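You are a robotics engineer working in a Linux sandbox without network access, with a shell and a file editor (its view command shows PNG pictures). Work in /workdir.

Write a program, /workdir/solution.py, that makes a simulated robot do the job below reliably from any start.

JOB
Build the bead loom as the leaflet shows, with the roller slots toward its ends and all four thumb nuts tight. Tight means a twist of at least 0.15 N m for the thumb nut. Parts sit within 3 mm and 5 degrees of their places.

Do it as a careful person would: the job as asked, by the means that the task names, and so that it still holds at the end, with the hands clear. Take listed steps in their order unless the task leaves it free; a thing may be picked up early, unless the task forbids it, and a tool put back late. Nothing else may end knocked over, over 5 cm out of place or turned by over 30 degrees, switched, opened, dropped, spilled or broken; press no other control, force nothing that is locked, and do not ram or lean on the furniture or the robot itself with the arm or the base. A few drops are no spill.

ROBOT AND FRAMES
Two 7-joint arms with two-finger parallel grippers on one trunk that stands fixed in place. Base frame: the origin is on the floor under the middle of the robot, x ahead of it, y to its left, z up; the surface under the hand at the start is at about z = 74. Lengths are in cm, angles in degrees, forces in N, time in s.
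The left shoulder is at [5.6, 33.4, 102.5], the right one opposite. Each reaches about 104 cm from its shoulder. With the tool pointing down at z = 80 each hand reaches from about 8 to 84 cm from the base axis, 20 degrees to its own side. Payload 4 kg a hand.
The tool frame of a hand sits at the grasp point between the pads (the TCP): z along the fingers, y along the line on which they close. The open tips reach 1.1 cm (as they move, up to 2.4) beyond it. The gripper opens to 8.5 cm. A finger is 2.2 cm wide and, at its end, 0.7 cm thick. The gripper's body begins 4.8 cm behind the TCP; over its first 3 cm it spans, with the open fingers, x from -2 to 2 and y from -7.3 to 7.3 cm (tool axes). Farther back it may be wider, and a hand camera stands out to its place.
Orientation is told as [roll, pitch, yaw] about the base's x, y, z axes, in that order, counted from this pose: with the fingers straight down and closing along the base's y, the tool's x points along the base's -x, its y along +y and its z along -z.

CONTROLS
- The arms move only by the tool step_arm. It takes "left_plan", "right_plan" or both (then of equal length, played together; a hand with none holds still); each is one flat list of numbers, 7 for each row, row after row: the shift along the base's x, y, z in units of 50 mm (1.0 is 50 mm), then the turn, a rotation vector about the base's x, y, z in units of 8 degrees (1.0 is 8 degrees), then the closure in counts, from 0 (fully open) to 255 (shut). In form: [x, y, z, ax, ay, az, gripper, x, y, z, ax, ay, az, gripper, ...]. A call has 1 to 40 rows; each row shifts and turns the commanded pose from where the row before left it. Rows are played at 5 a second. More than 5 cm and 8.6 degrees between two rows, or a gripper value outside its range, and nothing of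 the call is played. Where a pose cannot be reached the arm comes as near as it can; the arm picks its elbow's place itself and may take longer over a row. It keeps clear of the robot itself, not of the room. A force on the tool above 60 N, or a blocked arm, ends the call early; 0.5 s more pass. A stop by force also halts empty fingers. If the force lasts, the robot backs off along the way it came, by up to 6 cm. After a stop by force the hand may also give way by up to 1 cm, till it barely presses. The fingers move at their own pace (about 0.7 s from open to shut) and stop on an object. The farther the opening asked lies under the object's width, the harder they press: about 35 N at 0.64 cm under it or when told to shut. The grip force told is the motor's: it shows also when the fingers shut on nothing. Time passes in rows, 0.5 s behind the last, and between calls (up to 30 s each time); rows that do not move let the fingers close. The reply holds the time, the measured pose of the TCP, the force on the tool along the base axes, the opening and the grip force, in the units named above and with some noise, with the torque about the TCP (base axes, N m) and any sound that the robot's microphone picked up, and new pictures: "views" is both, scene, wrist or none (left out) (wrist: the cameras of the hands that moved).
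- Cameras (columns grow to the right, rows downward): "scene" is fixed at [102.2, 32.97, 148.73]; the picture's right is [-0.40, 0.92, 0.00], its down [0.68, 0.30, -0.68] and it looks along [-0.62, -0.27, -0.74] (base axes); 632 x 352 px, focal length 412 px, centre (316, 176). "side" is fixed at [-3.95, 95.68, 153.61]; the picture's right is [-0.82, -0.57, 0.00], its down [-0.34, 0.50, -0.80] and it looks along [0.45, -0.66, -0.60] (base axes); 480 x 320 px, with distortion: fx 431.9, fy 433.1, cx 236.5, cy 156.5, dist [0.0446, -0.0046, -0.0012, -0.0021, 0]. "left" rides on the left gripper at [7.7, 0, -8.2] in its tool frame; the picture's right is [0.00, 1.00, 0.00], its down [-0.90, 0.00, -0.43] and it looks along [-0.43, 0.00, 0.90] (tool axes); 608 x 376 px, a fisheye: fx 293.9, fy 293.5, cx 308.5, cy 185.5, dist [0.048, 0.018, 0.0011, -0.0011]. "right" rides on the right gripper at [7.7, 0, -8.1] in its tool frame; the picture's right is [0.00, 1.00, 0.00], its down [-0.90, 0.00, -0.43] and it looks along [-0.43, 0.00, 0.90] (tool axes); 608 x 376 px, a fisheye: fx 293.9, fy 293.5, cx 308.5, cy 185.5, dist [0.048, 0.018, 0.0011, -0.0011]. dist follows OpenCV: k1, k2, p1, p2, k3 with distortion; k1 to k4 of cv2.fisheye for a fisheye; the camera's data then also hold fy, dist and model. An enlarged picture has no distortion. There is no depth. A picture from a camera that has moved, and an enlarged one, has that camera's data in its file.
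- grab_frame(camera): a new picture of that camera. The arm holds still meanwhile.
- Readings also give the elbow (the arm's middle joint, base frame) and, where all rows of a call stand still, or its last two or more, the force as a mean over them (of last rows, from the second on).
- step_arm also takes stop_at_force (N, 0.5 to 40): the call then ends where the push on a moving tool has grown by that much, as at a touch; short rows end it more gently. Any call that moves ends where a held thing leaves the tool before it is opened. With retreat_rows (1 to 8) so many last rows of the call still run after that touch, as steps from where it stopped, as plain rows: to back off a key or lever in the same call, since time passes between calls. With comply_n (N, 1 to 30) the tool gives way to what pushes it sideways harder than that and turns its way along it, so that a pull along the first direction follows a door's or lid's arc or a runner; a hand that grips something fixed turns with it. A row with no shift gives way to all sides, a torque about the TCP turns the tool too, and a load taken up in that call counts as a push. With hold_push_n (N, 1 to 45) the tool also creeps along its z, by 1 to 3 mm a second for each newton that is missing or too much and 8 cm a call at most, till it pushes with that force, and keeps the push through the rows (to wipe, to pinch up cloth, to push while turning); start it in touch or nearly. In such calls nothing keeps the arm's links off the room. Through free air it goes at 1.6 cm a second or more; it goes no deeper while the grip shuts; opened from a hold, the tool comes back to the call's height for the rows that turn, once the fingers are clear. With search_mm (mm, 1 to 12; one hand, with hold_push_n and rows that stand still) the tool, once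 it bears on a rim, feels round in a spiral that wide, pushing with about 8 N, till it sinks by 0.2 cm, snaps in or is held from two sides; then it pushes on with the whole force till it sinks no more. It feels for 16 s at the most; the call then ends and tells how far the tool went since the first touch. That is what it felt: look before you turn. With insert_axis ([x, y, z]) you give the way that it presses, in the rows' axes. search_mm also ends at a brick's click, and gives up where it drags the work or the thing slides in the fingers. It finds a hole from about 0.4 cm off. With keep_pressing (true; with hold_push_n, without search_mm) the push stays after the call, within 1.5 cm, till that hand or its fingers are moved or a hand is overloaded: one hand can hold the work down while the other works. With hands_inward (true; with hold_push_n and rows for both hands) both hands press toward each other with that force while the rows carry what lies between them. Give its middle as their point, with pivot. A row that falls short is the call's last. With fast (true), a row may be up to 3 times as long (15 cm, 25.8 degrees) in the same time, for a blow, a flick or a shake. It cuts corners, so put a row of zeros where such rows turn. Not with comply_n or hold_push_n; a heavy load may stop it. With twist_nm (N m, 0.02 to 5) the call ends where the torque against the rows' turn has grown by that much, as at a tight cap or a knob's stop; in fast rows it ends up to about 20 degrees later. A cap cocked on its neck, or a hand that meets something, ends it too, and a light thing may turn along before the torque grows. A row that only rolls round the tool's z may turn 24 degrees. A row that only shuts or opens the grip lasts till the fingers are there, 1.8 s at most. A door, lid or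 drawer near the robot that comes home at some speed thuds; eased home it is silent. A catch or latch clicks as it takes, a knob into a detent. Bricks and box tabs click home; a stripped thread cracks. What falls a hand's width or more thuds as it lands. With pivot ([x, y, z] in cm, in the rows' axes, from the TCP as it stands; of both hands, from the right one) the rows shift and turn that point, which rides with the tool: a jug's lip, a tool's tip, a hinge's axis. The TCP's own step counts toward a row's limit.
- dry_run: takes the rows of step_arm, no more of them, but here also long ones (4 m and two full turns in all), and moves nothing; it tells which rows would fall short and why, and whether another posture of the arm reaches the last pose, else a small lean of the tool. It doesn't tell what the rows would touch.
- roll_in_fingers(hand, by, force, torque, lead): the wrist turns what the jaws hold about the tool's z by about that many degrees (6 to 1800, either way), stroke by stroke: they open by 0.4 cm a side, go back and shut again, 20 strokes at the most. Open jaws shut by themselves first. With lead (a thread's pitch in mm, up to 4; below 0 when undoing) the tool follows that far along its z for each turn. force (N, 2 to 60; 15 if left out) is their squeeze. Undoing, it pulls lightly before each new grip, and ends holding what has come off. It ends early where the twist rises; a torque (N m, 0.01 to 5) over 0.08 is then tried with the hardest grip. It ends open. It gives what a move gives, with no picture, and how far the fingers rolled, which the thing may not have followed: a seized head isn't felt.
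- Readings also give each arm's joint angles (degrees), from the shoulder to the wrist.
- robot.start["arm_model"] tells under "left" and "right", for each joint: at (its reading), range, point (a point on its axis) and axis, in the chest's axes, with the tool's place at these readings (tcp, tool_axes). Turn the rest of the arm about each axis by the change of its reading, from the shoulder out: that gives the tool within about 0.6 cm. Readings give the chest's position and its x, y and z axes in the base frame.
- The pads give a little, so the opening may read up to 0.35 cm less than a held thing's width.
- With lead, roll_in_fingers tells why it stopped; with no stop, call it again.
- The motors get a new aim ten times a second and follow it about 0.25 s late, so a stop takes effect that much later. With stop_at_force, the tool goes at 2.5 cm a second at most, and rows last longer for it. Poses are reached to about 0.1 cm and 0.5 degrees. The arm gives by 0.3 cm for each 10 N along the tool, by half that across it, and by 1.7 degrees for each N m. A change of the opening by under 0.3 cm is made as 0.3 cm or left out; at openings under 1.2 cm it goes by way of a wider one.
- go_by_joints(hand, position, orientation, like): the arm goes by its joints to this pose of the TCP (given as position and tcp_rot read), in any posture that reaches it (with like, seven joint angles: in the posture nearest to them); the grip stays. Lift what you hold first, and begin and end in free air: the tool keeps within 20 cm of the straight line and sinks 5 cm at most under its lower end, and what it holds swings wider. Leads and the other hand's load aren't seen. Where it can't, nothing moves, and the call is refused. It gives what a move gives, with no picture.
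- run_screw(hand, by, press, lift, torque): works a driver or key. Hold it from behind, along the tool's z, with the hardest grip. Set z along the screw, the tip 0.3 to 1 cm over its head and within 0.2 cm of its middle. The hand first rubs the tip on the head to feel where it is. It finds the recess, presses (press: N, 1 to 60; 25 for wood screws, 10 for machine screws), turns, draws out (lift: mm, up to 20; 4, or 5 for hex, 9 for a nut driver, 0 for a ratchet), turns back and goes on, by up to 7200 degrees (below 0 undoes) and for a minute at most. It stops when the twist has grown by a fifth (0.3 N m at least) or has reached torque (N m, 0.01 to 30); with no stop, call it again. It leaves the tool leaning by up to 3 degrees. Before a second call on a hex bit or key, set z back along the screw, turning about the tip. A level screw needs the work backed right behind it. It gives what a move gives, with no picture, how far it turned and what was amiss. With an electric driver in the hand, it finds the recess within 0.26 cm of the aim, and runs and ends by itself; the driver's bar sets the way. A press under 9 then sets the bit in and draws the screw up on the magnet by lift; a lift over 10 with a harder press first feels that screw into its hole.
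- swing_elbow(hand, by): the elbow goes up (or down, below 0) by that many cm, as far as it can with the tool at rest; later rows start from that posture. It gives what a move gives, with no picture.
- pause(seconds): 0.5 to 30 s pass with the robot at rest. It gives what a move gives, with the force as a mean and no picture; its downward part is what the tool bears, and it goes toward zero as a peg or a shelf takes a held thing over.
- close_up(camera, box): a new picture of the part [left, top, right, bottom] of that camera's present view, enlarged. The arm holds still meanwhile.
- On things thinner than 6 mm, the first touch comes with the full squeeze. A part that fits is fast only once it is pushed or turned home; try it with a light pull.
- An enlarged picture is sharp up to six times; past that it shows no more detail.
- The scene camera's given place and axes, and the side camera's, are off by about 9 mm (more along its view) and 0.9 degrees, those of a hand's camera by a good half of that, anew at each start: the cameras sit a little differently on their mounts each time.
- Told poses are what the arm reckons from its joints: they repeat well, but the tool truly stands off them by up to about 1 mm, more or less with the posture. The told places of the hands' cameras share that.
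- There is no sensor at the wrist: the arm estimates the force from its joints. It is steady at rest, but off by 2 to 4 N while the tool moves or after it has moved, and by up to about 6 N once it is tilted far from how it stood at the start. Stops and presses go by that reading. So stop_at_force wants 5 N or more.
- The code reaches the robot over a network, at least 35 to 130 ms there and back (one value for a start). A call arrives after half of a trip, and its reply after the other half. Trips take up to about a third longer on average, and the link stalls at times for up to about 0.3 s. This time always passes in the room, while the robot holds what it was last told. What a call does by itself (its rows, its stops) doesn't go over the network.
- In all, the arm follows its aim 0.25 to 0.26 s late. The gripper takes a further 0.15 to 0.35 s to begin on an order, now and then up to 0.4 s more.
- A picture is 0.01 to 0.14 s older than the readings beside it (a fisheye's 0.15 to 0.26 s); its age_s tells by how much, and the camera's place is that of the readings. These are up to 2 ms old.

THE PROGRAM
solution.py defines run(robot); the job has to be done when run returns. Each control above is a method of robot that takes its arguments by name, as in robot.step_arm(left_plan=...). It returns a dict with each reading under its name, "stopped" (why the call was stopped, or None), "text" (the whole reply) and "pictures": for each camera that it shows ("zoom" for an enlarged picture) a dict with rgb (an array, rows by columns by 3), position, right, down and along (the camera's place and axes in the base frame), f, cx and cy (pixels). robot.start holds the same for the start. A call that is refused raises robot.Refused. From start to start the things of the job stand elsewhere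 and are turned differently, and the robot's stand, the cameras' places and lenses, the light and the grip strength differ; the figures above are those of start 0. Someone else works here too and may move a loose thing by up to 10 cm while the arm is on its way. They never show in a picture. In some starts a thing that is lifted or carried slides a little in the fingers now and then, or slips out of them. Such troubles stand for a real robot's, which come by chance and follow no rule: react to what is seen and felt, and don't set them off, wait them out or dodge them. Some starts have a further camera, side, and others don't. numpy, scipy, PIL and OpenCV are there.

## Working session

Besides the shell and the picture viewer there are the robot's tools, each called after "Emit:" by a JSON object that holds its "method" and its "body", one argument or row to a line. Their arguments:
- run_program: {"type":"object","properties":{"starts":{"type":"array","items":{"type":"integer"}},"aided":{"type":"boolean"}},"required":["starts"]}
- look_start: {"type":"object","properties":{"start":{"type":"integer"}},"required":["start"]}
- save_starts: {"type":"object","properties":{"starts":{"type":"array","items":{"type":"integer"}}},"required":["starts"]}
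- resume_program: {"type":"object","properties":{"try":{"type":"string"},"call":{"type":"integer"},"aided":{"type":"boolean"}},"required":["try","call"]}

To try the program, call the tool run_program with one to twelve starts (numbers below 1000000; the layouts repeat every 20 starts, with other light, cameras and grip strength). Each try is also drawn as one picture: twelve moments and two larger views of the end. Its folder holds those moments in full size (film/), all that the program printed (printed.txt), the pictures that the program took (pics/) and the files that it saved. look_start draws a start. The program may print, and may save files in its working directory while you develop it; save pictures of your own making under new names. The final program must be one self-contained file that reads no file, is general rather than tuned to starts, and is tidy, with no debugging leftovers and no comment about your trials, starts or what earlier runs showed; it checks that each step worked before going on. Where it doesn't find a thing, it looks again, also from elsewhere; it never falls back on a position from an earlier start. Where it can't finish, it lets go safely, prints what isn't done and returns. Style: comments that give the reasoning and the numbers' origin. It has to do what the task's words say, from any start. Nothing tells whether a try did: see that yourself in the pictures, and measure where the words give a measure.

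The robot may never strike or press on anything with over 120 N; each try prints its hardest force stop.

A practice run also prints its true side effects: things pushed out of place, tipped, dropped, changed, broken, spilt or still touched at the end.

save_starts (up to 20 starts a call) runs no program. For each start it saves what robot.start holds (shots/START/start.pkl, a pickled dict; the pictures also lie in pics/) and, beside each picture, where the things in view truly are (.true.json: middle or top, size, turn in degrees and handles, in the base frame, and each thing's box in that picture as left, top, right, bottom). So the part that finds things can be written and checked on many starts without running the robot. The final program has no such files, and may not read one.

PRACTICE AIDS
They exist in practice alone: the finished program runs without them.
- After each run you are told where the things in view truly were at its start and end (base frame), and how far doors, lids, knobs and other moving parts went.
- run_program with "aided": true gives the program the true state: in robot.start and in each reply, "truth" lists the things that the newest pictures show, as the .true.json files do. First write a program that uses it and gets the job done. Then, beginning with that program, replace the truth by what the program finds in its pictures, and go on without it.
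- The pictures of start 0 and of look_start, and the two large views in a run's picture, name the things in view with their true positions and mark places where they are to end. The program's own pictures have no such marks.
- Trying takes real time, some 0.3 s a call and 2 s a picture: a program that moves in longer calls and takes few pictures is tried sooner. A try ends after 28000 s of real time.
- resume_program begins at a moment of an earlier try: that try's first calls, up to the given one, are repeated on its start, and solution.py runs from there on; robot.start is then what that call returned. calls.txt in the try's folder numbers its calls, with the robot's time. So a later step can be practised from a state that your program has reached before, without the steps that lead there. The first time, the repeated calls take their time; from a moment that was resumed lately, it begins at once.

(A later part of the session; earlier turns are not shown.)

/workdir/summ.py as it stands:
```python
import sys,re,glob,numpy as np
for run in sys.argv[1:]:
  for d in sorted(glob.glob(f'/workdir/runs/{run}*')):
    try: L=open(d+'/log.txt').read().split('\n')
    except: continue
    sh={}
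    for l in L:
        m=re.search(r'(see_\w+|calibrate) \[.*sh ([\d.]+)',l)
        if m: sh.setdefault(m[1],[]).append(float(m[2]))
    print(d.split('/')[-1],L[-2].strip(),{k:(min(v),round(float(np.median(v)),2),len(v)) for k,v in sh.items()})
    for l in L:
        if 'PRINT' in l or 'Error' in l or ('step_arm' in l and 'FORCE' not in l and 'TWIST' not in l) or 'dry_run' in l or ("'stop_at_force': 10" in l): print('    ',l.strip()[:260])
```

Emit:
{"method": "run_program", "body": {
  "starts": [65,74,61,75,64,66,68,69],
  "aided": true
}}

```text
start 65: the program ran to its end; ended at 1312 s after 703 calls; force stops 0; side effects: none; picture: runs/034_start65/film.png
truly, at the start (base frame, cm): loom base middle [59.0, -0.8, 75.0], turned -113.0 degrees; loom cheek middle [49.7, 24.3, 79.0], turned -87.0 degrees; loom cheek middle [55.3, 24.6, 79.0], turned -87.0 degrees; loom cheek middle [60.9, 24.9, 79.0], turned -87.0 degrees; loom cheek middle [66.5, 25.2, 79.0], turned -87.0 degrees; warp roller middle [54.0, -38.0, 75.2], turned 62.0 degrees; warp comb middle [42.5, -19.2, 74.9], turned 11.0 degrees; warp roller middle [79.8, -31.5, 75.2], turned 44.0 degrees; warp comb middle [40.4, -32.5, 74.9], turned -176.0 degrees; thumb nut middle [39.4, 11.9, 75.0], turned 66.0 degrees; thumb nut middle [41.0, 20.9, 75.0], turned -169.0 degrees; thumb nut middle [36.7, -8.2, 75.0], turned -98.0 degrees; thumb nut middle [43.9, -9.6, 75.0], turned -7.0 degrees; cheek rack middle [58.1, 24.7, 74.8], turned -87.0 degrees; roller rest middle [62.0, -26.5, 74.5], turned -90.0 degrees
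truly, at the end (base frame, cm): loom base middle [58.9, -0.8, 75.0], turned -114.0 degrees; loom cheek middle [66.9, 7.5, 79.3], turned 65.0 degrees; loom cheek middle [59.6, 10.8, 79.3], turned 66.0 degrees; loom cheek middle [51.0, -9.1, 79.3], turned -114.0 degrees; loom cheek middle [58.3, -12.3, 79.3], turned -114.0 degrees; warp roller middle [54.0, -12.2, 80.0], turned -113.0 degrees; warp comb middle [62.5, 7.7, 82.9], turned 66.0 degrees; warp roller middle [63.8, 10.6, 80.0], turned 65.0 degrees; warp comb middle [55.3, -9.2, 82.9], turned 68.0 degrees; thumb nut middle [58.9, -10.8, 84.1], turned 16.0 degrees; thumb nut middle [51.6, -7.6, 84.1], turned 166.0 degrees; thumb nut middle [66.3, 6.0, 84.1], turned -16.0 degrees; thumb nut middle [59.0, 9.3, 84.1], turned -163.0 degrees; cheek rack middle [58.1, 24.7, 74.8], turned -87.0 degrees; roller rest middle [62.0, -26.5, 74.5], turned -90.0 degrees
1312 The loom is built and its four nuts are tight.

start 74: the program ran to its end; ended at 1358 s after 704 calls; force stops 0; side effects: none; picture: runs/034_start74/film.png
truly, at the start (base frame, cm): loom base middle [50.3, -3.2, 75.0], turned 90.0 degrees; loom cheek middle [47.5, 21.5, 79.0], turned -62.0 degrees; loom cheek middle [52.4, 24.1, 79.0], turned -62.0 degrees; loom cheek middle [57.4, 26.7, 79.0], turned -62.0 degrees; loom cheek middle [62.3, 29.3, 79.0], turned -62.0 degrees; warp roller middle [61.4, -7.4, 75.2], turned 179.0 degrees; warp comb middle [42.1, -22.4, 74.9], turned -91.0 degrees; warp roller middle [40.9, -43.7, 75.2], turned 19.0 degrees; warp comb middle [41.6, -31.7, 74.9], turned -108.0 degrees; thumb nut middle [34.4, 22.8, 75.0], turned -104.0 degrees; thumb nut middle [32.3, -26.3, 75.0],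 turned 33.0 degrees; thumb nut middle [35.8, -11.7, 75.0], turned 96.0 degrees; thumb nut middle [63.9, 3.9, 75.0], turned 179.0 degrees; cheek rack middle [54.9, 25.4, 74.8], turned -62.0 degrees; roller rest middle [57.0, -26.5, 74.5], turned -90.0 degrees; leaflet middle [77.9, -1.0, 87.3], turned -90.0 degrees
truly, at the end (base frame, cm): loom base middle [50.2, -3.2, 75.0], turned 91.0 degrees; loom cheek middle [54.1, 7.7, 79.3], turned 90.0 degrees; loom cheek middle [46.1, 7.5, 79.3], turned 89.0 degrees; loom cheek middle [46.4, -14.1, 79.3], turned -90.0 degrees; loom cheek middle [54.4, -13.9, 79.3], turned -90.0 degrees; warp roller middle [50.5, -15.6, 80.0], turned 91.0 degrees; warp comb middle [50.2, 5.9, 82.9], turned 91.0 degrees; warp roller middle [50.2, 9.1, 80.0], turned -89.0 degrees; warp comb middle [50.3, -12.4, 82.9], turned 92.0 degrees; thumb nut middle [54.1, 6.1, 84.1], turned 135.0 degrees; thumb nut middle [46.1, 5.9, 84.1], turned 104.0 degrees; thumb nut middle [46.4, -12.5, 84.1], turned 44.0 degrees; thumb nut middle [54.4, -12.3, 84.1], turned -45.0 degrees; cheek rack middle [54.9, 25.4, 74.8], turned -62.0 degrees; roller rest middle [57.0, -26.5, 74.5], turned -90.0 degrees
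1358 The loom is built and its four nuts are tight.

start 61: the program ran to its end; ended at 1821 s after 903 calls; force stops 0; side effects: none; picture: runs/034_start61/film.png
truly, at the start (base frame, cm): loom base middle [62.2, 1.3, 75.0], turned -100.0 degrees; loom cheek middle [51.2, 31.5, 79.0], turned -106.0 degrees; loom cheek middle [56.5, 30.0, 79.0], turned -106.0 degrees; loom cheek middle [61.9, 28.4, 79.0], turned -106.0 degrees; loom cheek middle [67.3, 26.8, 79.0], turned -106.0 degrees; warp roller middle [72.0, -22.4, 75.8], turned -9.0 degrees; warp comb middle [48.0, -18.9, 74.9], turned -36.0 degrees; warp roller middle [69.9, -37.4, 75.5], turned 172.0 degrees; warp comb middle [54.5, -41.1, 74.9], turned -168.0 degrees; thumb nut middle [48.1, -7.1, 75.0], turned -22.0 degrees; thumb nut middle [74.6, 22.5, 75.0], turned 129.0 degrees; thumb nut middle [74.3, -4.1, 75.0], turned -163.0 degrees; thumb nut middle [44.3, -29.6, 75.0], turned -171.0 degrees; cheek rack middle [59.2, 29.2, 74.8], turned -106.0 degrees; roller rest middle [67.0, -26.5, 74.5], turned -90.0 degrees
truly, at the end (base frame, cm): loom base middle [62.2, 1.3, 75.0], turned -100.0 degrees; loom cheek middle [56.3, -8.6, 79.3], turned -101.0 degrees; loom cheek middle [68.0, 11.2, 79.3], turned 79.0 degrees; loom cheek middle [64.1, -10.0, 79.3], turned -100.0 degrees; loom cheek middle [60.1, 12.6, 79.3], turned 79.0 degrees; warp roller middle [60.1, -10.8, 80.0], turned -100.0 degrees; warp comb middle [63.7, 10.4, 82.9], turned 81.0 degrees; warp roller middle [64.3, 13.5, 80.0], turned -99.0 degrees; warp comb middle [60.6, -7.8, 82.9], turned 80.0 degrees; thumb nut middle [67.7, 9.7, 84.1], turned -160.0 degrees; thumb nut middle [59.8, 11.0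, 84.1], turned -37.0 degrees; thumb nut middle [56.6, -7.1, 84.1], turned 24.0 degrees; thumb nut middle [64.4, -8.4, 84.1], turned -158.0 degrees; cheek rack middle [59.3, 29.2, 74.8], turned -106.0 degrees; roller rest middle [67.0, -26.5, 74.5], turned -90.0 degrees
500 Trouble: a thumb nut slipped out of the fingers.
833 Trouble: a thumb nut slipped out of the fingers.
1170 Trouble: a thumb nut is not where it was seen.
1821 The loom is built and its four nuts are tight.

start 75: the program ran to its end; ended at 1332 s after 715 calls; force stops 0; side effects: none; picture: runs/034_start75/film.png
truly, at the start (base frame, cm): loom base middle [56.4, 5.7, 75.0], turned 76.0 degrees; loom cheek middle [46.1, 31.8, 79.0], turned -73.0 degrees; loom cheek middle [51.4, 33.4, 79.0], turned -73.0 degrees; loom cheek middle [56.8, 35.1, 79.0], turned -73.0 degrees; loom cheek middle [62.2, 36.7, 79.0], turned -73.0 degrees; warp roller middle [45.4, -35.7, 75.2], turned -43.0 degrees; warp comb middle [36.2, -4.1, 74.9], turned 168.0 degrees; warp roller middle [47.6, -25.3, 75.5], turned -68.0 degrees; warp comb middle [41.8, -14.2, 74.9], turned -86.0 degrees; thumb nut middle [35.4, 11.4, 75.0], turned -102.0 degrees; thumb nut middle [41.9, -4.6, 75.0], turned 41.0 degrees; thumb nut middle [42.8, 10.3, 75.0], turned -133.0 degrees; thumb nut middle [41.6, -18.7, 75.0], turned -11.0 degrees; cheek rack middle [54.1, 34.3, 74.8], turned -73.0 degrees; roller rest middle [59.1, -21.4, 74.5], turned -86.0 degrees; leaflet middle [77.9, 4.0, 87.3], turned -90.0 degrees
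truly, at the end (base frame, cm): loom base middle [56.3, 5.8, 75.0], turned 75.0 degrees; loom cheek middle [62.9, 15.2, 79.3], turned 74.0 degrees; loom cheek middle [57.4, -5.7, 79.3], turned -105.0 degrees; loom cheek middle [55.2, 17.2, 79.3], turned 75.0 degrees; loom cheek middle [49.7, -3.6, 79.3], turned -105.0 degrees; warp roller middle [53.3, -6.2, 80.0], turned -105.0 degrees; warp comb middle [53.9, -3.2, 82.9], turned 75.0 degrees; warp roller middle [59.4, 17.7, 80.0], turned 76.0 degrees; warp comb middle [58.7, 14.6, 82.9], turned -104.0 degrees; thumb nut middle [50.1, -2.1, 84.1], turned -135.0 degrees; thumb nut middle [62.5, 13.6, 84.1], turned -133.0 degrees; thumb nut middle [57.8, -4.2, 84.1], turned 165.0 degrees; thumb nut middle [54.8, 15.6, 84.1], turned -12.0 degrees; cheek rack middle [54.1, 34.3, 74.8], turned -73.0 degrees; roller rest middle [59.1, -21.4, 74.5], turned -85.0 degrees
247 Trouble: a cheek faces the other way than it seemed to.
1332 The loom is built and its four nuts are tight.

start 64: the program ran to its end; ended at 1273 s after 679 calls; force stops 0; side effects: none; picture: runs/034_start64/film.png
truly, at the start (base frame, cm): loom base middle [61.5, -1.0, 75.0], turned -90.0 degrees; loom cheek middle [51.6, 22.8, 79.0], turned -87.0 degrees; loom cheek middle [57.2, 23.2, 79.0], turned -87.0 degrees; loom cheek middle [62.8, 23.5, 79.0], turned -87.0 degrees; loom cheek middle [68.4, 23.8, 79.0], turned -87.0 degrees; warp roller middle [68.0, -17.7, 75.2], turned 86.0 degrees; warp comb middle [45.8, -21.0, 74.9], turned -110.0 degrees; warp roller middle [59.9, -38.9, 75.2], turned 98.0 degrees; warp comb middle [56.3, -27.3, 74.9], turned 9.0 degrees; thumb nut middle [59.7, 30.7, 75.0],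 turned -89.0 degrees; thumb nut middle [44.7, 7.3, 75.0], turned 160.0 degrees; thumb nut middle [48.2, -5.5, 75.0], turned -8.0 degrees; thumb nut middle [50.1, 2.6, 75.0], turned -111.0 degrees; roller rest middle [67.0, -26.5, 74.5], turned -90.0 degrees; cheek rack middle [60.0, 23.3, 74.8], turned -87.0 degrees; leaflet middle [87.1, -1.3, 87.3], turned -92.0 degrees
truly, at the end (base frame, cm): loom base middle [61.5, -1.0, 75.0], turned -90.0 degrees; loom cheek middle [65.4, -11.9, 79.3], turned -90.0 degrees; loom cheek middle [57.5, 9.8, 79.3], turned 90.0 degrees; loom cheek middle [65.5, 9.8, 79.3], turned 89.0 degrees; loom cheek middle [57.5, -11.8, 79.3], turned -90.0 degrees; warp roller middle [61.5, -13.4, 80.0], turned 90.0 degrees; warp comb middle [61.5, 8.2, 82.9], turned -89.0 degrees; warp roller middle [61.4, 11.3, 80.0], turned -90.0 degrees; warp comb middle [61.5, -10.2, 82.9], turned -89.0 degrees; thumb nut middle [65.5, 8.2, 84.1], turned -16.0 degrees; thumb nut middle [57.5, -10.2, 84.1], turned 166.0 degrees; thumb nut middle [65.4, -10.3, 84.1], turned 105.0 degrees; thumb nut middle [57.5, 8.2, 84.1], turned -106.0 degrees; cheek rack middle [60.0, 23.3, 74.8], turned -87.0 degrees; roller rest middle [67.0, -26.5, 74.5], turned -90.0 degrees
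1273 The loom is built and its four nuts are tight.

start 66: the program ran to its end; ended at 1705 s after 831 calls; force stops 0; side effects: none; picture: runs/034_start66/film.png
truly, at the start (base frame, cm): loom base middle [48.3, 0.6, 75.0], turned -88.0 degrees; loom cheek middle [34.3, 29.1, 79.0], turned -95.0 degrees; loom cheek middle [39.9, 28.6, 79.0], turned -95.0 degrees; loom cheek middle [45.5, 28.1, 79.0], turned -95.0 degrees; loom cheek middle [51.0, 27.5, 79.0], turned -95.0 degrees; warp roller middle [58.0, -2.0, 75.2], turned -2.0 degrees; warp comb middle [31.6, -8.7, 74.9], turned -116.0 degrees; warp roller middle [44.9, -22.7, 75.8], turned 4.0 degrees; warp comb middle [36.9, -33.7, 74.9], turned -135.0 degrees; thumb nut middle [29.8, -0.3, 75.0], turned -161.0 degrees; thumb nut middle [33.4, 11.2, 75.0], turned -164.0 degrees; thumb nut middle [49.9, -36.0, 75.0], turned 75.0 degrees; thumb nut middle [26.8, 5.9, 75.0], turned 148.0 degrees; cheek rack middle [42.7, 28.3, 74.8], turned -95.0 degrees; roller rest middle [50.8, -23.8, 74.5], turned -103.0 degrees; leaflet middle [71.1, -1.3, 87.3], turned -90.0 degrees
truly, at the end (base frame, cm): loom base middle [48.0, 0.6, 75.0], turned -89.0 degrees; loom cheek middle [44.2, -10.3, 79.3], turned -90.0 degrees; loom cheek middle [52.2, -10.2, 79.3], turned -89.0 degrees; loom cheek middle [43.8, 11.3, 79.3], turned 91.0 degrees; loom cheek middle [51.8, 11.5, 79.3], turned 90.0 degrees; warp roller middle [48.3, -11.8, 80.0], turned -89.0 degrees; warp comb middle [47.7, 9.8, 82.9], turned -88.0 degrees; warp roller middle [47.6, 12.9, 80.0], turned 91.0 degrees; warp comb middle [48.2, -8.7, 82.9], turned 91.0 degrees; thumb nut middle [43.8, 9.7, 84.1], turned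 -98.0 degrees; thumb nut middle [44.2, -8.7, 84.1], turned 19.0 degrees; thumb nut middle [52.2, -8.6, 84.1], turned 137.0 degrees; thumb nut middle [51.7, 9.9, 84.1], turned -100.0 degrees; cheek rack middle [42.7, 28.3, 74.8], turned -95.0 degrees; roller rest middle [50.8, -23.8, 74.5], turned -103.0 degrees; thread spool middle [75.0, 45.0, 76.2], turned 180.0 degrees
410 Trouble: a comb slipped out of the fingers.
493 Trouble: a thumb nut is not where it was seen.
564 Trouble: a thumb nut slipped out of the fingers.
1344 Trouble: a thumb nut slipped out of the fingers.
1705 The loom is built and its four nuts are tight.

start 68: the program ran to its end; ended at 3785 s after 1231 calls; force stops 0; side effects: loom nut1 on the floor; picture: runs/034_start68/film.png
truly, at the start (base frame, cm): loom base middle [45.3, 6.9, 75.0], turned 86.0 degrees; loom cheek middle [38.6, 35.6, 79.0], turned -76.0 degrees; loom cheek middle [44.1, 37.0, 79.0], turned -76.0 degrees; loom cheek middle [49.5, 38.3, 79.0], turned -76.0 degrees; loom cheek middle [54.9, 39.7, 79.0], turned -76.0 degrees; warp roller middle [52.9, -13.3, 75.8], turned -89.0 degrees; warp comb middle [36.5, -11.3, 74.9], turned -91.0 degrees; warp roller middle [61.4, -26.7, 75.2], turned 105.0 degrees; warp comb middle [37.2, -22.4, 74.9], turned -11.0 degrees; thumb nut middle [27.1, 23.4, 75.0], turned -85.0 degrees; thumb nut middle [32.5, 11.3, 75.0], turned -1.0 degrees; thumb nut middle [32.1, 4.1, 75.0], turned 67.0 degrees; thumb nut middle [27.4, -16.0, 75.0], turned -4.0 degrees; cheek rack middle [46.8, 37.6, 74.8], turned -76.0 degrees; roller rest middle [53.0, -16.3, 74.5], turned -89.0 degrees; leaflet middle [71.6, 0.0, 87.3], turned -89.0 degrees
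truly, at the end (base frame, cm): loom base middle [45.3, 6.9, 75.0], turned 86.0 degrees; loom cheek middle [40.5, -3.5, 79.3], turned -94.0 degrees; loom cheek middle [48.6, -4.2, 79.3], turned -95.0 degrees; loom cheek middle [50.1, 17.4, 79.3], turned 86.0 degrees; loom cheek middle [42.1, 18.0, 79.3], turned 85.0 degrees; warp roller middle [46.2, 19.3, 80.0], turned 86.0 degrees; warp comb middle [45.9, 16.1, 82.9], turned -94.0 degrees; warp roller middle [44.5, -5.4, 80.0], turned -94.0 degrees; warp comb middle [44.7, -2.4, 82.9], turned -94.0 degrees; thumb nut middle [48.7, -2.6, 84.1], turned 3.0 degrees; thumb nut middle [83.9, 458.4, 1.4], turned -100.0 degrees; thumb nut middle [42.0, 16.4, 84.1], turned -178.0 degrees; thumb nut middle [40.6, -2.0, 84.1], turned -29.0 degrees; cheek rack middle [46.8, 37.6, 74.8], turned -76.0 degrees; roller rest middle [53.0, -16.4, 74.5], turned -89.0 degrees; thread spool middle [75.0, 55.0, 76.2], turned 180.0 degrees
325 Trouble: a roller slipped out of the fingers.
566 Trouble: a thumb nut slipped out of the fingers.
625 Trouble: what looked like a thumb nut is none.
764 Trouble: what looked like a thumb nut is none.
1110 Trouble: what looked like a thumb nut is none.
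1182 Trouble: what looked like a thumb nut is none.
1254 Trouble: a thumb nut slipped out of the fingers.
1398 Trouble: what looked like a thumb nut is none.
1451 Trouble: what looked like a thumb nut is none.
1516 Trouble: what looked like a thumb nut is none.
1593 Trouble: what looked like a thumb nut is none.
1670 Trouble: a thumb nut is not where it was seen.
1794 Trouble: what looked like a thumb nut is none.
2103 Trouble: what looked like a thumb nut is none.
2424 Trouble: what looked like a thumb nut is none.
2541 Trouble: what looked like a thumb nut is none.
2656 Trouble: what looked like a thumb nut is none.
2766 Trouble: what looked like a thumb nut is none.
2870 Trouble: what looked like a thumb nut is none.
2926 Trouble: what looked like a thumb nut is none.
2983 Trouble: the right hand fell short.
3101 Trouble: what looked like a thumb nut is none.
3236 Trouble: what looked like a thumb nut is none.
3361 Trouble: no thumb nut lies so that it can be taken.
3392 Trouble: what looked like a thumb nut is none.
3514 Trouble: what looked like a thumb nut is none.
3610 Trouble: what looked like a thumb nut is none.
3658 Trouble: the right hand fell short.
3770 Trouble: what looked like a thumb nut is none.
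3784 Not done: thumb nut.

start 69: the program ran to its end; ended at 1510 s after 762 calls; force stops 0; side effects: none; picture: runs/034_start69/film.png
truly, at the start (base frame, cm): loom base middle [44.0, 12.2, 75.0], turned 98.0 degrees; loom cheek middle [43.0, 39.0, 79.0], turned -100.0 degrees; loom cheek middle [48.5, 38.0, 79.0], turned -100.0 degrees; loom cheek middle [54.0, 36.9, 79.0], turned -100.0 degrees; loom cheek middle [59.5, 35.9, 79.0], turned -100.0 degrees; warp roller middle [36.1, -29.7, 75.2], turned 93.0 degrees; warp comb middle [56.5, -28.4, 74.9], turned -100.0 degrees; warp roller middle [37.0, -13.9, 75.2], turned -90.0 degrees; warp comb middle [31.2, -7.8, 74.9], turned -73.0 degrees; thumb nut middle [30.7, 35.3, 75.0], turned -41.0 degrees; thumb nut middle [29.1, 21.7, 75.0], turned 113.0 degrees; thumb nut middle [56.2, 8.8, 75.0], turned -113.0 degrees; thumb nut middle [30.1, 2.5, 75.0], turned 143.0 degrees; cheek rack middle [51.3, 37.4, 74.8], turned -100.0 degrees; roller rest middle [52.0, -16.5, 74.5], turned -90.0 degrees; leaflet middle [71.3, 6.6, 87.3], turned -93.0 degrees
truly, at the end (base frame, cm): loom base middle [43.6, 12.3, 75.0], turned 95.0 degrees; loom cheek middle [38.7, 22.7, 79.3], turned 94.0 degrees; loom cheek middle [48.5, 1.9, 79.3], turned -85.0 degrees; loom cheek middle [40.6, 1.2, 79.3], turned -86.0 degrees; loom cheek middle [46.6, 23.4, 79.3], turned 94.0 degrees; warp roller middle [44.8, 0.0, 80.0], turned 94.0 degrees; warp comb middle [44.5, 3.1, 82.9], turned 94.0 degrees; warp roller middle [42.5, 24.6, 80.0], turned 95.0 degrees; warp comb middle [42.7, 21.5, 82.9], turned 95.0 degrees; thumb nut middle [40.4, 2.8, 84.1], turned -21.0 degrees; thumb nut middle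 [46.7, 21.8, 84.1], turned 100.0 degrees; thumb nut middle [48.4, 3.5, 84.1], turned -48.0 degrees; thumb nut middle [38.8, 21.1, 84.1], turned -140.0 degrees; cheek rack middle [51.3, 37.4, 74.8], turned -100.0 degrees; roller rest middle [52.0, -16.5, 74.5], turned -90.0 degrees; thread spool middle [75.0, 55.0, 76.2], turned 180.0 degrees
676 Trouble: a thumb nut is not where it was seen.
1510 The loom is built and its four nuts are tight.
```

```bash
cd /workdir; python3 summ.py 034 | cut -c1-220 | grep -v "what looked like" | head -70; grep -n "slipped" -B14 -A3 runs/034_start68/log.txt | cut -c1-230 | sed -n 18,70p
```

```text
034_start61 1821 #903 real 1528 {'calibrate': (0.85, 0.99, 10), 'see_load': (0.54, 0.92, 28), 'see_loom': (0.71, 0.84, 88)}
     498 #250     step_arm {} ['stopped in row 5 (right hand): the held thing left the tool'] [48.15, -7.11, 79.31] [0.6, 0.5, 0.7] 0.0
     500 #251 PRINT Trouble: a thumb nut slipped out of the fingers.
     831 #409     step_arm {} ['stopped in row 6 (left hand): the held thing left the tool'] [74.56, 22.52, 88.17] [-0.9, 0.4, -1.6] 0.0
     833 #410 PRINT Trouble: a thumb nut slipped out of the fingers.
     1170 #574 PRINT Trouble: a thumb nut is not where it was seen.
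     1821 #903 PRINT The loom is built and its four nuts are tight.
034_start64 1273 #679 real 1111 {'calibrate': (0.87, 0.98, 10), 'see_load': (0.88, 0.92, 25), 'see_loom': (0.8, 0.87, 80)}
     1273 #679 PRINT The loom is built and its four nuts are tight.
034_start65 1312 #703 real 1225 {'calibrate': (0.87, 0.96, 10), 'see_load': (0.81, 0.92, 27), 'see_loom': (0.7, 0.87, 84)}
     1312 #703 PRINT The loom is built and its four nuts are tight.
034_start66 1705 #831 real 1495 {'calibrate': (0.89, 1.0, 10), 'see_load': (0.82, 0.89, 26), 'see_loom': (0.7, 0.84, 80)}
     409 #228     step_arm {} ['stopped in row 4 (right hand): the held thing left the tool'] [37.25, -34.09, 85.56] [-0.7, -2.0, -0.6] 0.0
     410 #229 PRINT Trouble: a comb slipped out of the fingers.
     493 #269 PRINT Trouble: a thumb nut is not where it was seen.
     562 #295     step_arm {} ['stopped in row 1 (right hand): the held thing left the tool'] [26.84, 5.95, 88.13] [-1.8, -2.6, -0.8] 0.0
     564 #296 PRINT Trouble: a thumb nut slipped out of the fingers.
     1342 #674     step_arm {'stop_at_force': 10} ['heard: thud', 'stopped in row 4 (right hand): the held thing left the tool'] [35.85, 4.06, 85.6] [-0.6, -1.6, -1.5] 0.0
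     1344 #675 PRINT Trouble: a thumb nut slipped out of the fingers.
     1705 #831 PRINT The loom is built and its four nuts are tight.
034_start68 3784 #1231 real 3159 {'calibrate': (0.8, 0.97, 10), 'see_load': (0.76, 0.93, 22), 'see_loom': (0.71, 0.84, 64)}
     323 #153     step_arm {} ['stopped in row 5 (right hand): the held thing left the tool'] [61.32, -26.7, 79.25] [-0.8, -0.2, -0.9] 0.0
     325 #154 PRINT Trouble: a roller slipped out of the fingers.
     565 #273     step_arm {} ['stopped in row 5 (right hand): the held thing left the tool'] [32.41, 11.28, 88.13] [1.8, -0.3, -1.5] 0.0
     566 #274     step_arm {} ['heard: thud, thud'] [32.41, 11.28, 88.14] [1.8, -0.3, -1.5] 3.19
     566 #274 PRINT Trouble: a thumb nut slipped out of the fingers.
     1252 #491     step_arm {} ['stopped in row 5 (right hand): the held thing left the tool'] [27.12, 23.3, 79.22] [1.7, -1.0, -2.5] 0.0
     1254 #492 PRINT Trouble: a thumb nut slipped out of the fingers.
     1670 #582 PRINT Trouble: a thumb nut is not where it was seen.
     2983 #1030     step_arm {} ['right hand out of reach, approached as far as the arm can: row 16 (row 16: joint 1 at its end (1 is at the shoulder); short by 0.4 cm and 3.0 degrees)'] [47.6, -4.63, 101.86] [-1.4, -1.7
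     2983 #1030 PRINT Trouble: the right hand fell short.
     3361 #1122 PRINT Trouble: no thumb nut lies so that it can be taken.
     3658 #1199     step_arm {} ['right hand out of reach, approached as far as the arm can: row 16 (row 16: joint 1 at its end (1 is at the shoulder); short by 0.5 cm and 5.0 degrees)'] [47.47, -4.47, 101.84] [-2.9, -1.
     3658 #1199 PRINT Trouble: the right hand fell short.
     3784 #1231 PRINT Not done: thumb nut.
034_start69 1510 #762 real 1346 {'calibrate': (0.86, 0.99, 10), 'see_load': (0.59, 0.93, 26), 'see_loom': (0.65, 0.85, 80)}
     676 #349 PRINT Trouble: a thumb nut is not where it was seen.
     1510 #762 PRINT The loom is built and its four nuts are tight.
034_start74 1358 #704 real 1147 {'calibrate': (0.87, 0.99, 10), 'see_load': (0.59, 0.92, 25), 'see_loom': (0.7, 0.83, 79)}
     1358 #704 PRINT The loom is built and its four nuts are tight.
034_start75 1332 #715 real 1206 {'calibrate': (0.83, 0.98, 10), 'see_load': (0.81, 0.91, 25), 'see_loom': (0.69, 0.86, 83)}
     247 #125 PRINT Trouble: a cheek faces the other way than it seemed to.
     1332 #715 PRINT The loom is built and its four nuts are tight.
116-   340 #161     new roller [ 61.21 -26.56  74.98] yaw 14 up [-0.02 -0.    1.  ] ?
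--
177-   529 #255    see_loom [ 0.03  0.    0.01  0.1   0.12 -0.07] sh 0.94 n 323 d094 within 0.98
178-   538 #259 finish comb@[-9.2  0. ] left
179-   538 #259 see_seated left comb@[-9.2  0. ]
180-   538 #260    see_loom [-0.   -0.01 -0.01  0.24  0.12 -0.11] sh 0.91 n 478 d095 within 0.98
181-   538 #260    <genexpr> [ 0.04 -0.08 -0.03 -0.01  0.56 -0.13] sh 0.96 n 258 d096 
182-   538 #260   seated [ 0.04 -0.08 -0.03 -0.01  0.56 -0.13]
183-   544 #263 take right thumb nut [32.4  11.25 75.33]>[42.07 16.29 83.73] cost 0.0 lean 1/0 wind 308/68 open 3.8 
184-   553 #266    <genexpr> [  0.04  -0.08   0.15   0.79  -0.5  -18.25] sh 0.96 n 360 d097 
185-   553 #266       part [32.44 11.16 75.48] tilt 0.3
186-   558 #269    <genexpr> [-0.05  0.04 -0.03 -0.11  0.1  -0.02] sh 1.00 n 376 d098 
187-   558 #269       part [32.4  11.21 75.45] tilt 0.4
188-   563 #272 insert right thumb nut [32.4  11.21 75.45]>[42.07 16.29 83.73] cost 0.0 lean 0/0 wind 326/68 open 3.8 thumb nut@[9.2 4. ]
189-   565 #273     step_arm {} ['stopped in row 5 (right hand): the held thing left the tool'] [32.41, 11.28, 88.13] [1.8, -0.3, -1.5] 0.0
190-   566 #274     step_arm {} ['heard: thud, thud'] [32.41, 11.28, 88.14] [1.8, -0.3, -1.5] 3.19
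191:   566 #274 PRINT Trouble: a thumb nut slipped out of the fingers.
192-   566 #274 look_round [32.41 11.28 88.14]
193-   584 #281 take_stock 33s base [45.35  6.86 73.98  0.    0.   86.16] table [ 23. -51.] [83. 67.] 73.98 missing []
194-   584 #281     new thumb nut [44.02 17.76 82.21] yaw 166 up [-0.94 -0.34 -0.07] ?
--
325-  1182 #474 inspect thumb nut [45.01 -4.06 81.51] yaw 175 up [-0.74  0.67  0.03] ?
326-  1182 #474 PRINT Trouble: what looked like a thumb nut is none.
327-  1182 #474 look_round [45.01 -4.06 81.51]
328-  1210 #480 take_stock 26s base [45.24  6.73 73.98  0.    0.   86.27] table [ 23. -51.] [83. 67.] 73.98 missing ['thumb nut']
329-  1210 #480       TRUE thumb nut [27.1, 23.4, 75.0] -85.0 [2.7, 2.7, 2.0]
330-  1210 #480       TRUE thumb nut [83.9, 458.4, 1.4] -100.0 [2.7, 2.7, 2.0]
331-  1210 #480       TRUE thumb nut [41.9, 16.3, 84.1] -178.0 [2.7, 2.7, 2.0]
332-  1210 #480       TRUE thumb nut [27.4, -16.0, 75.0] -4.0 [2.7, 2.7, 2.0]
333-  1210 #482 take right thumb nut [26.98 23.35 75.34]>[48.64 -2.71 83.73] cost 0.4 lean 0/0 wind 304/80 open 3.8 
334-  1241 #485    <genexpr> [  0.07  -0.12   0.13  -0.11  -0.13 -25.21] sh 0.97 n 362 d129 
335-  1241 #485       part [27.08 23.26 75.47] tilt 0.3
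336-  1247 #488    <genexpr> [-0.03 -0.    0.01  0.03  0.12 29.52] sh 0.99 n 377 d130 
337-  1247 #488       part [27.05 23.26 75.47] tilt 0.3
338-  1252 #491     step_arm {} ['stopped in row 5 (right hand): the held thing left the tool'] [27.12, 23.3, 79.22] [1.7, -1.0, -2.5] 0.0
339:  1254 #492 PRINT Trouble: a thumb nut slipped out of the fingers.
340-  1254 #492 look_round [27.12 23.3  79.21]
341-  1272 #500 take_stock 29s base [45.24  6.73 73.98  0.    0.   86.27] table [ 23. -51.] [83. 67.] 73.98 missing ['thumb nut']
342-  1272 #500     new thumb nut [27.12 23.43 75.5 ] yaw 11 up [0.03 0.14 0.99] ?
```

```bash
cd /workdir && cat src/f_search.py
```

```text
# ---------------------------------------------------------------------------
# Finding things on the table
# ---------------------------------------------------------------------------

NEAR, FAR, SIDE = 12.0, 100.0, 70.0    # the part of the room that is mapped: a little more than the hands reach


def lattice(step, z):
    x, y = np.meshgrid(np.arange(NEAR, FAR, step), np.arange(-SIDE, SIDE, step), indexing='ij')
    return np.dstack([x, y, np.full(x.shape, z)])


class Table:
    """The table's height and outline. The floor has the colour of wood, so parts are sought on the table alone."""
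    DEPTH = 60.0    # its far edge doesn't show: another table of the same grey stands against it

    def __init__(self, views, z):
        self.z = z
        points = lattice(1.0, z)
        grey = other = 0
        for view in views:
            flat = points.reshape(-1, 3)
            seen, shown = view.sees(flat), view.shows('grey', flat)
            grey, other = grey + (seen & shown), other + (seen & ~shown)
        # Grey things off the table's plane fall on another place in each view, and are outvoted.
        bare = (grey > 2 * other).reshape(points.shape[:2]).astype(np.uint8)
        self.bare = cv2.morphologyEx(bare, cv2.MORPH_OPEN, np.ones((3, 3), np.uint8))
        # The table stands square to the robot: its near edge is the first row that is grey over half a metre.
        rows = np.flatnonzero(self.bare.sum(1) > 50)
        if not len(rows):
            raise Trouble('the table is not in view')
        columns = np.flatnonzero(self.bare[rows[0]:rows[0] + 12].sum(0) >= 6)
        self.low = points[rows[0], columns[0], :2]
        self.high = points[rows[0], columns[-1], :2] + [self.DEPTH, 0]

    def holds(self, points, margin=0.0):
        return ((points[..., :2] >= self.low + margin) & (points[..., :2] <= self.high - margin)).all(-1)


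class Relief:
    """The height of the things over each spot of the table, every thing grown by a margin.

    A hand that is clear of the relief can also come and go straight up.
    """
    CELL = 0.2

    def __init__(self, z, things, margin=0.0):
        self.heights = np.full((int((FAR - NEAR) / self.CELL), int(2 * SIDE / self.CELL)), z, np.float32)
        for thing in things:
            shape = thing.kind.bulk.moved(thing.pose) if margin else thing.shape
            i, j = np.transpose(self.cells(np.array([shape.corners.min(0) - margin, shape.corners.max(0) + margin])))
            rows, columns = np.mgrid[i[0]:j[0] + 1, i[1]:j[1] + 1]
            spots = np.dstack([rows, columns]) * self.CELL + [NEAR, -SIDE]
            for planes in shape.solids:
                rise = np.where(np.abs(planes[:, 2]) < 1e-6, 1e-6, planes[:, 2])
                bounds = (planes[:, 3] + margin - spots @ planes[:, :2].T) / rise
                top, bottom = bounds[..., rise > 0].min(2), bounds[..., rise < 0].max(2)
                self.heights[rows, columns] = np.maximum(self.heights[rows, columns], np.where(top >= bottom, top, z))

    def cells(self, points):
        cells = np.rint((points[..., :2] - [NEAR, -SIDE]) / self.CELL).astype(int)
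        return tuple(np.clip(cells[..., k], 0, self.heights.shape[k] - 1) for k in (0, 1))

    def under(self, points):
        return self.heights[self.cells(points)]

    def clearance(self, points):
        return float((points[..., 2] - self.under(points)).min())


def watching(views, thing, known):
    """The three nearest views that show a good part of the thing's place."""
    marks = apply(thing.pose, thing.kind.marks)
    return sorted((v for v in views if v.sees(marks, known).mean() > 0.3), key=lambda v: norm(v.eye - marks[0]))[:3]


def confirm(views, guess, known, reach):
    """The fit of a thing within reach of the guess, or None unless most of its outline and colour show there."""
    views = watching(views, guess, known)
    if not views:
        return None
    spread = [1, 1, 0.5, 6, 6, 8] if guess.kind.holds else [1.5, 1.5, 0.4, 0.3, 0.3, 4]    # a part may lie tilted
    match = refine(views, guess.kind.shape, guess.pose, spread, reach, known, pose(guess.middle))
    marks = apply(match.pose, guess.kind.marks)
    colours = np.concatenate([v.shows(guess.kind.colour, marks)[v.sees(marks, known)] for v in views])
    return match if match.likely and len(colours) and colours.mean() > 0.45 else None


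def spring_side(views, T, known):
    """A comb's bar fits as well upside down. Of the two poses this is the one that has the spring on the mottled face.

    The ratio of red to green strays by 0.1 over the coils and by 0.01 over the bare bar, in light as in shade.
    """
    def mottle(T):
        face = apply(T, [(x, y, COMB_TOP) for x, y in product(np.linspace(-2, 2, 41), np.linspace(-0.6, 0.6, 13))])
        score = 0
        for view in views:
            red, green, _ = view.sample(view.tones, view.project(face)).T
            facing = max(unit(view.eye - T[:3, 3]) @ T[:3, 2], 0)
            score += facing * view.sees(face, known).all() * (np.std(red / green) - 0.04)
        return score
    return max((T, T @ shift(z=COMB_TOP) @ turn(180)), key=mottle)


def overlap(thing, other):
    """Whether one's marks lie inside the other, which two real things can't."""
    return any(b.shape.contains(apply(a.pose, a.kind.marks), 0.1).mean() > 0.3
               for a, b in ((thing, other), (other, thing)))


UPRIGHT, FALLEN, LEANING = range(3)    # the ways of lying, from the likeliest on


class Hunt:
    """A search for things of one kind among the known things, all over the table or within (point, radius)."""

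    def __init__(self, views, kind, table, things, within=None):
        self.views, self.kind, self.things, self.known = views, kind, things, solids_of(things)
        self.step = 0.35 if kind.holds else 0.7
        bearers = things if kind.holds else []
        self.floor, self.props = Relief(table.z, bearers), Relief(table.z, bearers, 0.4)
        spots = lattice(self.step, table.z).reshape(-1, 3)
        # Nothing stays on the leaflet's slope, but its pictures look like parts.
        slope = Relief(0, [thing for thing in things if thing.kind is LEAFLET])
        spots = spots[table.holds(spots, -3) & (slope.under(spots) < table.z + 3)]
        if within is not None:
            spots = spots[np.linalg.norm(spots[:, :2] - within[0][:2], axis=1) < within[1]]
        # Each spot is left to the three cameras that were nearest to it.
        self.spots, self.leads = spots, []
        self.watched = np.array([np.linalg.norm(spots - view.eye, axis=1) for view in views]).argsort(0).argsort(0) < 3

    def turns(self, way):
        """The poses in which the kind may lie, with its middle at the origin: a list of yaws for each attitude."""
        kind, apart = self.kind, min(15, np.degrees(1.5 * self.step / self.kind.radius))
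        for rest, flips, yaws in kind.rests:
            centred = shift(*-apply(rest, kind.marks[0])) @ rest
            if way == LEANING:
                for tilt, sides in ((14, 6), (28, 10), (42, 12)):
                    for side in np.arange(sides) * 360 / sides:
                        tilted = turn(tilt) @ turn(z=side) @ centred
                        yield [turn(z=yaw) @ tilted for yaw in np.arange(0, 360, 1.5 * apart)]
            elif (flips > 0) == (way == FALLEN):
                yield [turn(z=yaw) @ centred for yaw in np.arange(*yaws, apart)]

    def tinted(self, height):
        """The spots that show the kind's colour at this height over the table or a bearer, and which views see them."""
        raised = self.floor.under(self.spots) - self.spots[:, 2]
        beside = np.array([(0, 0, 0), *oblong((-0.45, 0.45), (-0.45, 0.45), 0)])    # the middle itself may glint
        middles, shown = self.spots + (height + raised[:, None]) * UP, np.zeros(len(raised), bool)
        for view, mine in zip(self.views, self.watched):
            for which, points in ((mine, middles), (mine & (raised > 0), self.spots + height * UP)):
                hit = view.shows(self.kind.colour, points[which, None] + beside).any(1)
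                hit[hit] = view.sees(points[which][hit], self.known)
                shown[which] |= hit
        seen = [view.sees(middles[shown], self.known) for view in self.views]
        return self.spots[shown], self.watched[:, shown] & seen

    def settle(self, spots, lying, leaning):
        """Lets the thing down over each spot. Returns where its middle comes to rest, and whether it would stay."""
        probes = apply(lying, self.kind.probes)
        cells = self.floor.cells(spots[:, None, :2] + probes[:, :2])
        heights = (self.floor.heights[cells] - probes[:, 2]).max(1)
        stays = np.ones(len(heights), bool)
        if leaning:    # seen from any side, something has to bear it beyond its middle
            touching = heights[:, None] + probes[:, 2] < self.props.heights[cells] + 0.3
            stays = (touching.astype(np.float32) @ (probes[:, :2] @ circle(0, 0, 0, 1, 8)[:, :2].T > -0.3)).all(1)
        return np.c_[spots[:, :2], heights], stays

    def hunches(self, lying, spots, seen, leaning):
        """The places at which the pictures best back the thing lying so, by colour and edges: rows of (score, pose)."""
        kind = self.kind
        seeds, stays = self.settle(spots, lying, leaning)
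        scores = np.zeros(len(seeds))
        tiles = np.floor(seeds / max(8, kind.radius)) @ [10000, 100, 1]
        for view, mine in zip(self.views, seen):
            likely = np.flatnonzero(mine & stays)
            likely = likely[view.shows(kind.colour, seeds[likely, None] + apply(lying, kind.marks)).mean(1) >= 0.55]
            for tile in np.unique(tiles[likely]):    # the outline changes little over a tile
                group = likely[tiles[likely] == tile]
                anchor = seeds[group[len(group) // 2]]
                moves = np.tile(np.eye(4), (len(group), 1, 1))
                moves[:, :3, 3] = seeds[group] - anchor
                means, count = support(view, kind.shape, pose(anchor) @ lying, moves, self.step / 2, self.known)
                scores[group] += means * min(1.0, count / (12 * kind.radius)) ** 0.5    # a scrap fits anywhere
        scores /= seen.sum(0) + 0.3    # the mean over the views, with a slight leaning to more of them
        best = [i for tile in np.unique(tiles[scores > 0]) for i in np.argsort(-scores * (tiles == tile))[:6]]
        return [(scores[i], pose(seeds[i]) @ lying) for i in best if scores[i] > 0]

    def fits(self, way, tries):
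        """Fits from about so many of the best hunches, leaving out those that are like one tried before."""
        guesses = []
        for attitude, yaws in enumerate(self.turns(way)):
            spots, seen = self.tinted(-apply(yaws[0], self.kind.probes)[:, 2].min())
            guesses += [(score, attitude, T) for lying in yaws
                        for score, T in self.hunches(lying, spots, seen, way == LEANING)]
        tried = []
        for score, attitude, T in sorted(guesses, key=lambda guess: -guess[0]):
            guess = Thing(self.kind, T)
            alike = [t for a, t in tried
                     if a == attitude and norm(t.middle - guess.middle) < 0.6 * self.kind.radius + 0.5]
            if len(alike) < 3 and not any(norm(t.middle - guess.middle) < 3 * self.step and gap(t.pose, T)[1] < 20
                                          for t in alike):
                tried.append((attitude, guess))
                self.leads.append((score, guess.middle))
                if len(tried) >= tries:
                    break
        return self.confirmed([guess.pose for _, guess in tried])

    def narrow(self):
        """Keeps just the spots round the two best leads so far: a part that leans looks much like one that lies."""
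        reach, places = self.kind.radius / 2 + 1.5, []
        for _, point in sorted(self.leads, key=lambda lead: -lead[0]):
            if len(places) < 2 and all(norm(point[:2] - place) > reach for place in places):
                places.append(point[:2])
        near = (np.linalg.norm(self.spots[:, None, :2] - np.reshape(places, (-1, 2)), axis=2) < reach).any(1)
        self.spots, self.watched = self.spots[near], self.watched[:, near]

    def confirmed(self, poses):
        """The fits near these poses that are likely and that leave the known things their room."""
        fits = filter(None, (confirm(self.views, Thing(self.kind, T), self.known, 2 * self.step) for T in poses))
        return [fit for fit in fits if not any(overlap(Thing(self.kind, fit.pose), thing) for thing in self.things)]

    def best(self, fits, wanted):
        """Up to wanted things from these fits, the surest first."""
        found = []
        for fit in sorted(fits, key=lambda fit: -fit.evidence):
            thing = Thing(self.kind, fit.pose)
            if self.kind is ROLLER:    # how it is rolled doesn't show; its grips are told for one whose y is level
                thing.pose = fit.pose @ turn(np.degrees(np.arctan2(-fit.pose[2, 1], fit.pose[2, 2])))
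            if len(found) < wanted and not any(overlap(thing, other) for other in found):
                found.append(thing)
        return found


class Bench:
    """What is known to be on the table: the base with its filled seats, and the other things."""

    def __init__(self, table):
        self.table, self.base, self.seats, self.others, self.in_hand = table, None, seats(), [], None
        self.stocked = False    # until the first stock is taken nothing has been touched, so nothing has fallen
        self.phantoms = []    # what was taken for a part until it was seen from nearby

    def things(self, but=()):
        built = [Thing(s.kind, self.base.pose @ s.pose) for s in self.seats if s.filled and s not in but]
        return [t for t in [self.base, *self.others] if t and t not in but] + built

    def loom(self, but=()):
        """What is built so far, in the base's frame. Only sure cheeks add edges: the other parts have too much play."""
        return sum(((s.kind.shape if s.kind is CHEEK and s.done else s.kind.shape.only_solids()).moved(s.pose)
                    for s in self.seats if s.filled and s not in but), BASE.shape)

    def doubt(self, seat):
        """Something is amiss at this seat, so all that a falling part can knock out at its end is to be looked over.

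        That is the roller, the cheeks until a comb pins them, and the comb until a nut does.
        """
        end = [s for s in self.seats if s.filled and s.pose[0, 3] * seat.pose[0, 3] > 0]
        built = [s.kind for s in end]
        loose = ROLLER, None if NUT in built else COMB if COMB in built else CHEEK
        for other in end:
            other.done &= other.kind not in loose

    def of_kind(self, kind):
        return [thing for thing in self.others if thing.kind is kind]

    def missing(self, kind):
        needed = sum(s.kind is kind and not s.filled for s in self.seats) if kind.holds else 1
        return max(needed - len(self.of_kind(kind)) - (self.in_hand is kind), 0)

    def open_seats(self, kind):
        """The empty seats of a kind, if it is that kind's turn."""
        empty = [seat for seat in self.seats if not seat.filled]
        return [seat for seat in empty if seat.kind is kind is empty[0].kind]

    def set_base(self, T):
        """The base lies flat on the table, whatever a fit says. Its ends are alike, so it keeps the nearer heading."""
        yaw = bearing(T[:3, 0])
        if self.base and abs(wrap(yaw - bearing(self.base.pose[:3, 0]))) > 90:
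            yaw += 180
        self.base = Thing(BASE, shift(*T[:2, 3], self.table.z) @ turn(z=yaw))

    def find_base(self, views):
        """Fits the loom where it was, or else seeks it all over the table.

        That is done in each view by itself, since cameras that aren't calibrated yet disagree by a centimetre or two.
        """
        known = solids_of(self.others)
        near = watching(views, self.base, known) if self.base else []
        match = near and refine(near, self.loom(), self.base.pose, [1, 1, 0.3, 0.3, 0.3, 3], 0.6, known)
        if match and match.likely:
            return self.set_base(match.pose)
        fits = [fit for view in views for fit in Hunt([view], BASE, self.table, []).fits(UPRIGHT, 10)]
        if not fits:
            raise Trouble('the base is not to be seen')
        self.set_base(max(fits, key=lambda fit: fit.evidence).pose)

    def find_in_rack(self, views):
        """The rack has four slots across it, 5.6 cm apart. Cheeks in it hide each other, so all count as blocking."""
        for rack in self.of_kind(RACK):
            slots = [Thing(CHEEK, rack.pose @ shift(x, 0, 1.75) @ turn(z=90)) for x in (-8.4, -2.8, 2.8, 8.4)]
            empty = [slot for slot in slots if not any(overlap(slot, cheek) for cheek in self.of_kind(CHEEK))]
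            for slot in empty:
                known = solids_of([t for t in self.things() if t.kind is not CHEEK]
                                  + [other for other in slots if other is not slot])
                fits = [confirm(views, Thing(CHEEK, slot.pose @ T), known, 0.5) for T in CHEEK.doubles]
                if any(fits) and self.missing(CHEEK):
                    self.others.append(Thing(CHEEK, max(filter(None, fits), key=lambda m: m.share).pose))

    def seek(self, views, kind, wanted, within, guesses=()):
        """Up to wanted things of a kind that stand upright; if it is their turn, however they may have fallen."""
        hunt = Hunt(views, kind, self.table, self.things(), within)
        landings = [self.base.pose @ seat.landing for seat in self.open_seats(kind)] if self.stocked else []
        fits = hunt.confirmed([T @ double for T in (*guesses, *landings) for double in kind.doubles])
        fits += hunt.fits(UPRIGHT, 6 * wanted + 4)
        if landings:
            fits += hunt.fits(FALLEN, 6 * wanted + 16)
            if len(hunt.best([fit for fit in fits if fit.share > SURE], wanted)) < wanted:
                hunt.narrow()
                fits += hunt.fits(LEANING, 40)
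        phantoms = [thing.middle for thing in self.phantoms if thing.kind is kind]
        fits = [fit for fit in fits if all(norm(Thing(kind, fit.pose).middle - p) > 1.5 for p in phantoms)]
        return hunt.best(fits, wanted)

    def inspect(self, views, part):
        """Finds how a part in doubt truly lies. One that has dropped right into a seat has filled it."""
        self.others.remove(part)
        found = self.seek(views, part.kind, 1, (part.middle, part.kind.radius / 2 + 1.5), [part.pose])
        if not found:
            self.phantoms.append(part)
            raise Trouble(f'what looked like a {part.kind.name} is none', part.middle)
        part = found[0]
        if part.kind is COMB:
            part.pose = spring_side(views, part.pose, solids_of(self.things()))
        for seat in self.open_seats(part.kind):
            beside, askew = seat.misfit(inverse(self.base.pose) @ part.pose)
            if beside < 0.2 and askew < 3:
                seat.filled, seat.done = True, part.kind is not NUT
                return
        self.others.append(part)

    def take_stock(self, views, within=None):
        """Checks that the things are where they were and seeks the missing ones, all over or within (point, radius)."""
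        def concerned(thing):
            return within is None or norm((thing.middle - within[0])[:2]) < within[1] and thing.kind is not LEAFLET
        if not self.base or concerned(self.base):
            self.find_base(views)
        gone = []
        for thing in list(filter(concerned, self.others)):
            known = solids_of(self.things(but=[thing]))
            match = confirm(views, thing, known, 0.6)
            if not match and watching(views, thing, known):
                self.others.remove(thing)
                gone.append(thing)
            elif match and norm(Thing(thing.kind, match.pose).middle - thing.middle) > 0.5:
                thing.pose, thing.in_doubt = match.pose, True
        for kind in (LEAFLET, RACK, REST):
            if self.missing(kind):    # one that isn't found again still has to be kept clear of
                self.others += self.seek(views, kind, 1, within) or [thing for thing in gone if thing.kind is kind]
        self.find_in_rack(views)
        # The kind whose turn it is comes last: once the others are known, they can't be taken for a fallen one.
        for kind in sorted((COMB, ROLLER, NUT, CHEEK), key=lambda kind: bool(self.open_seats(kind))):
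            if self.missing(kind):
                found = self.seek(views, kind, self.missing(kind), within)
                self.others += [Thing(kind, thing.pose, in_doubt=self.stocked) for thing in found]
        self.stocked = True
```

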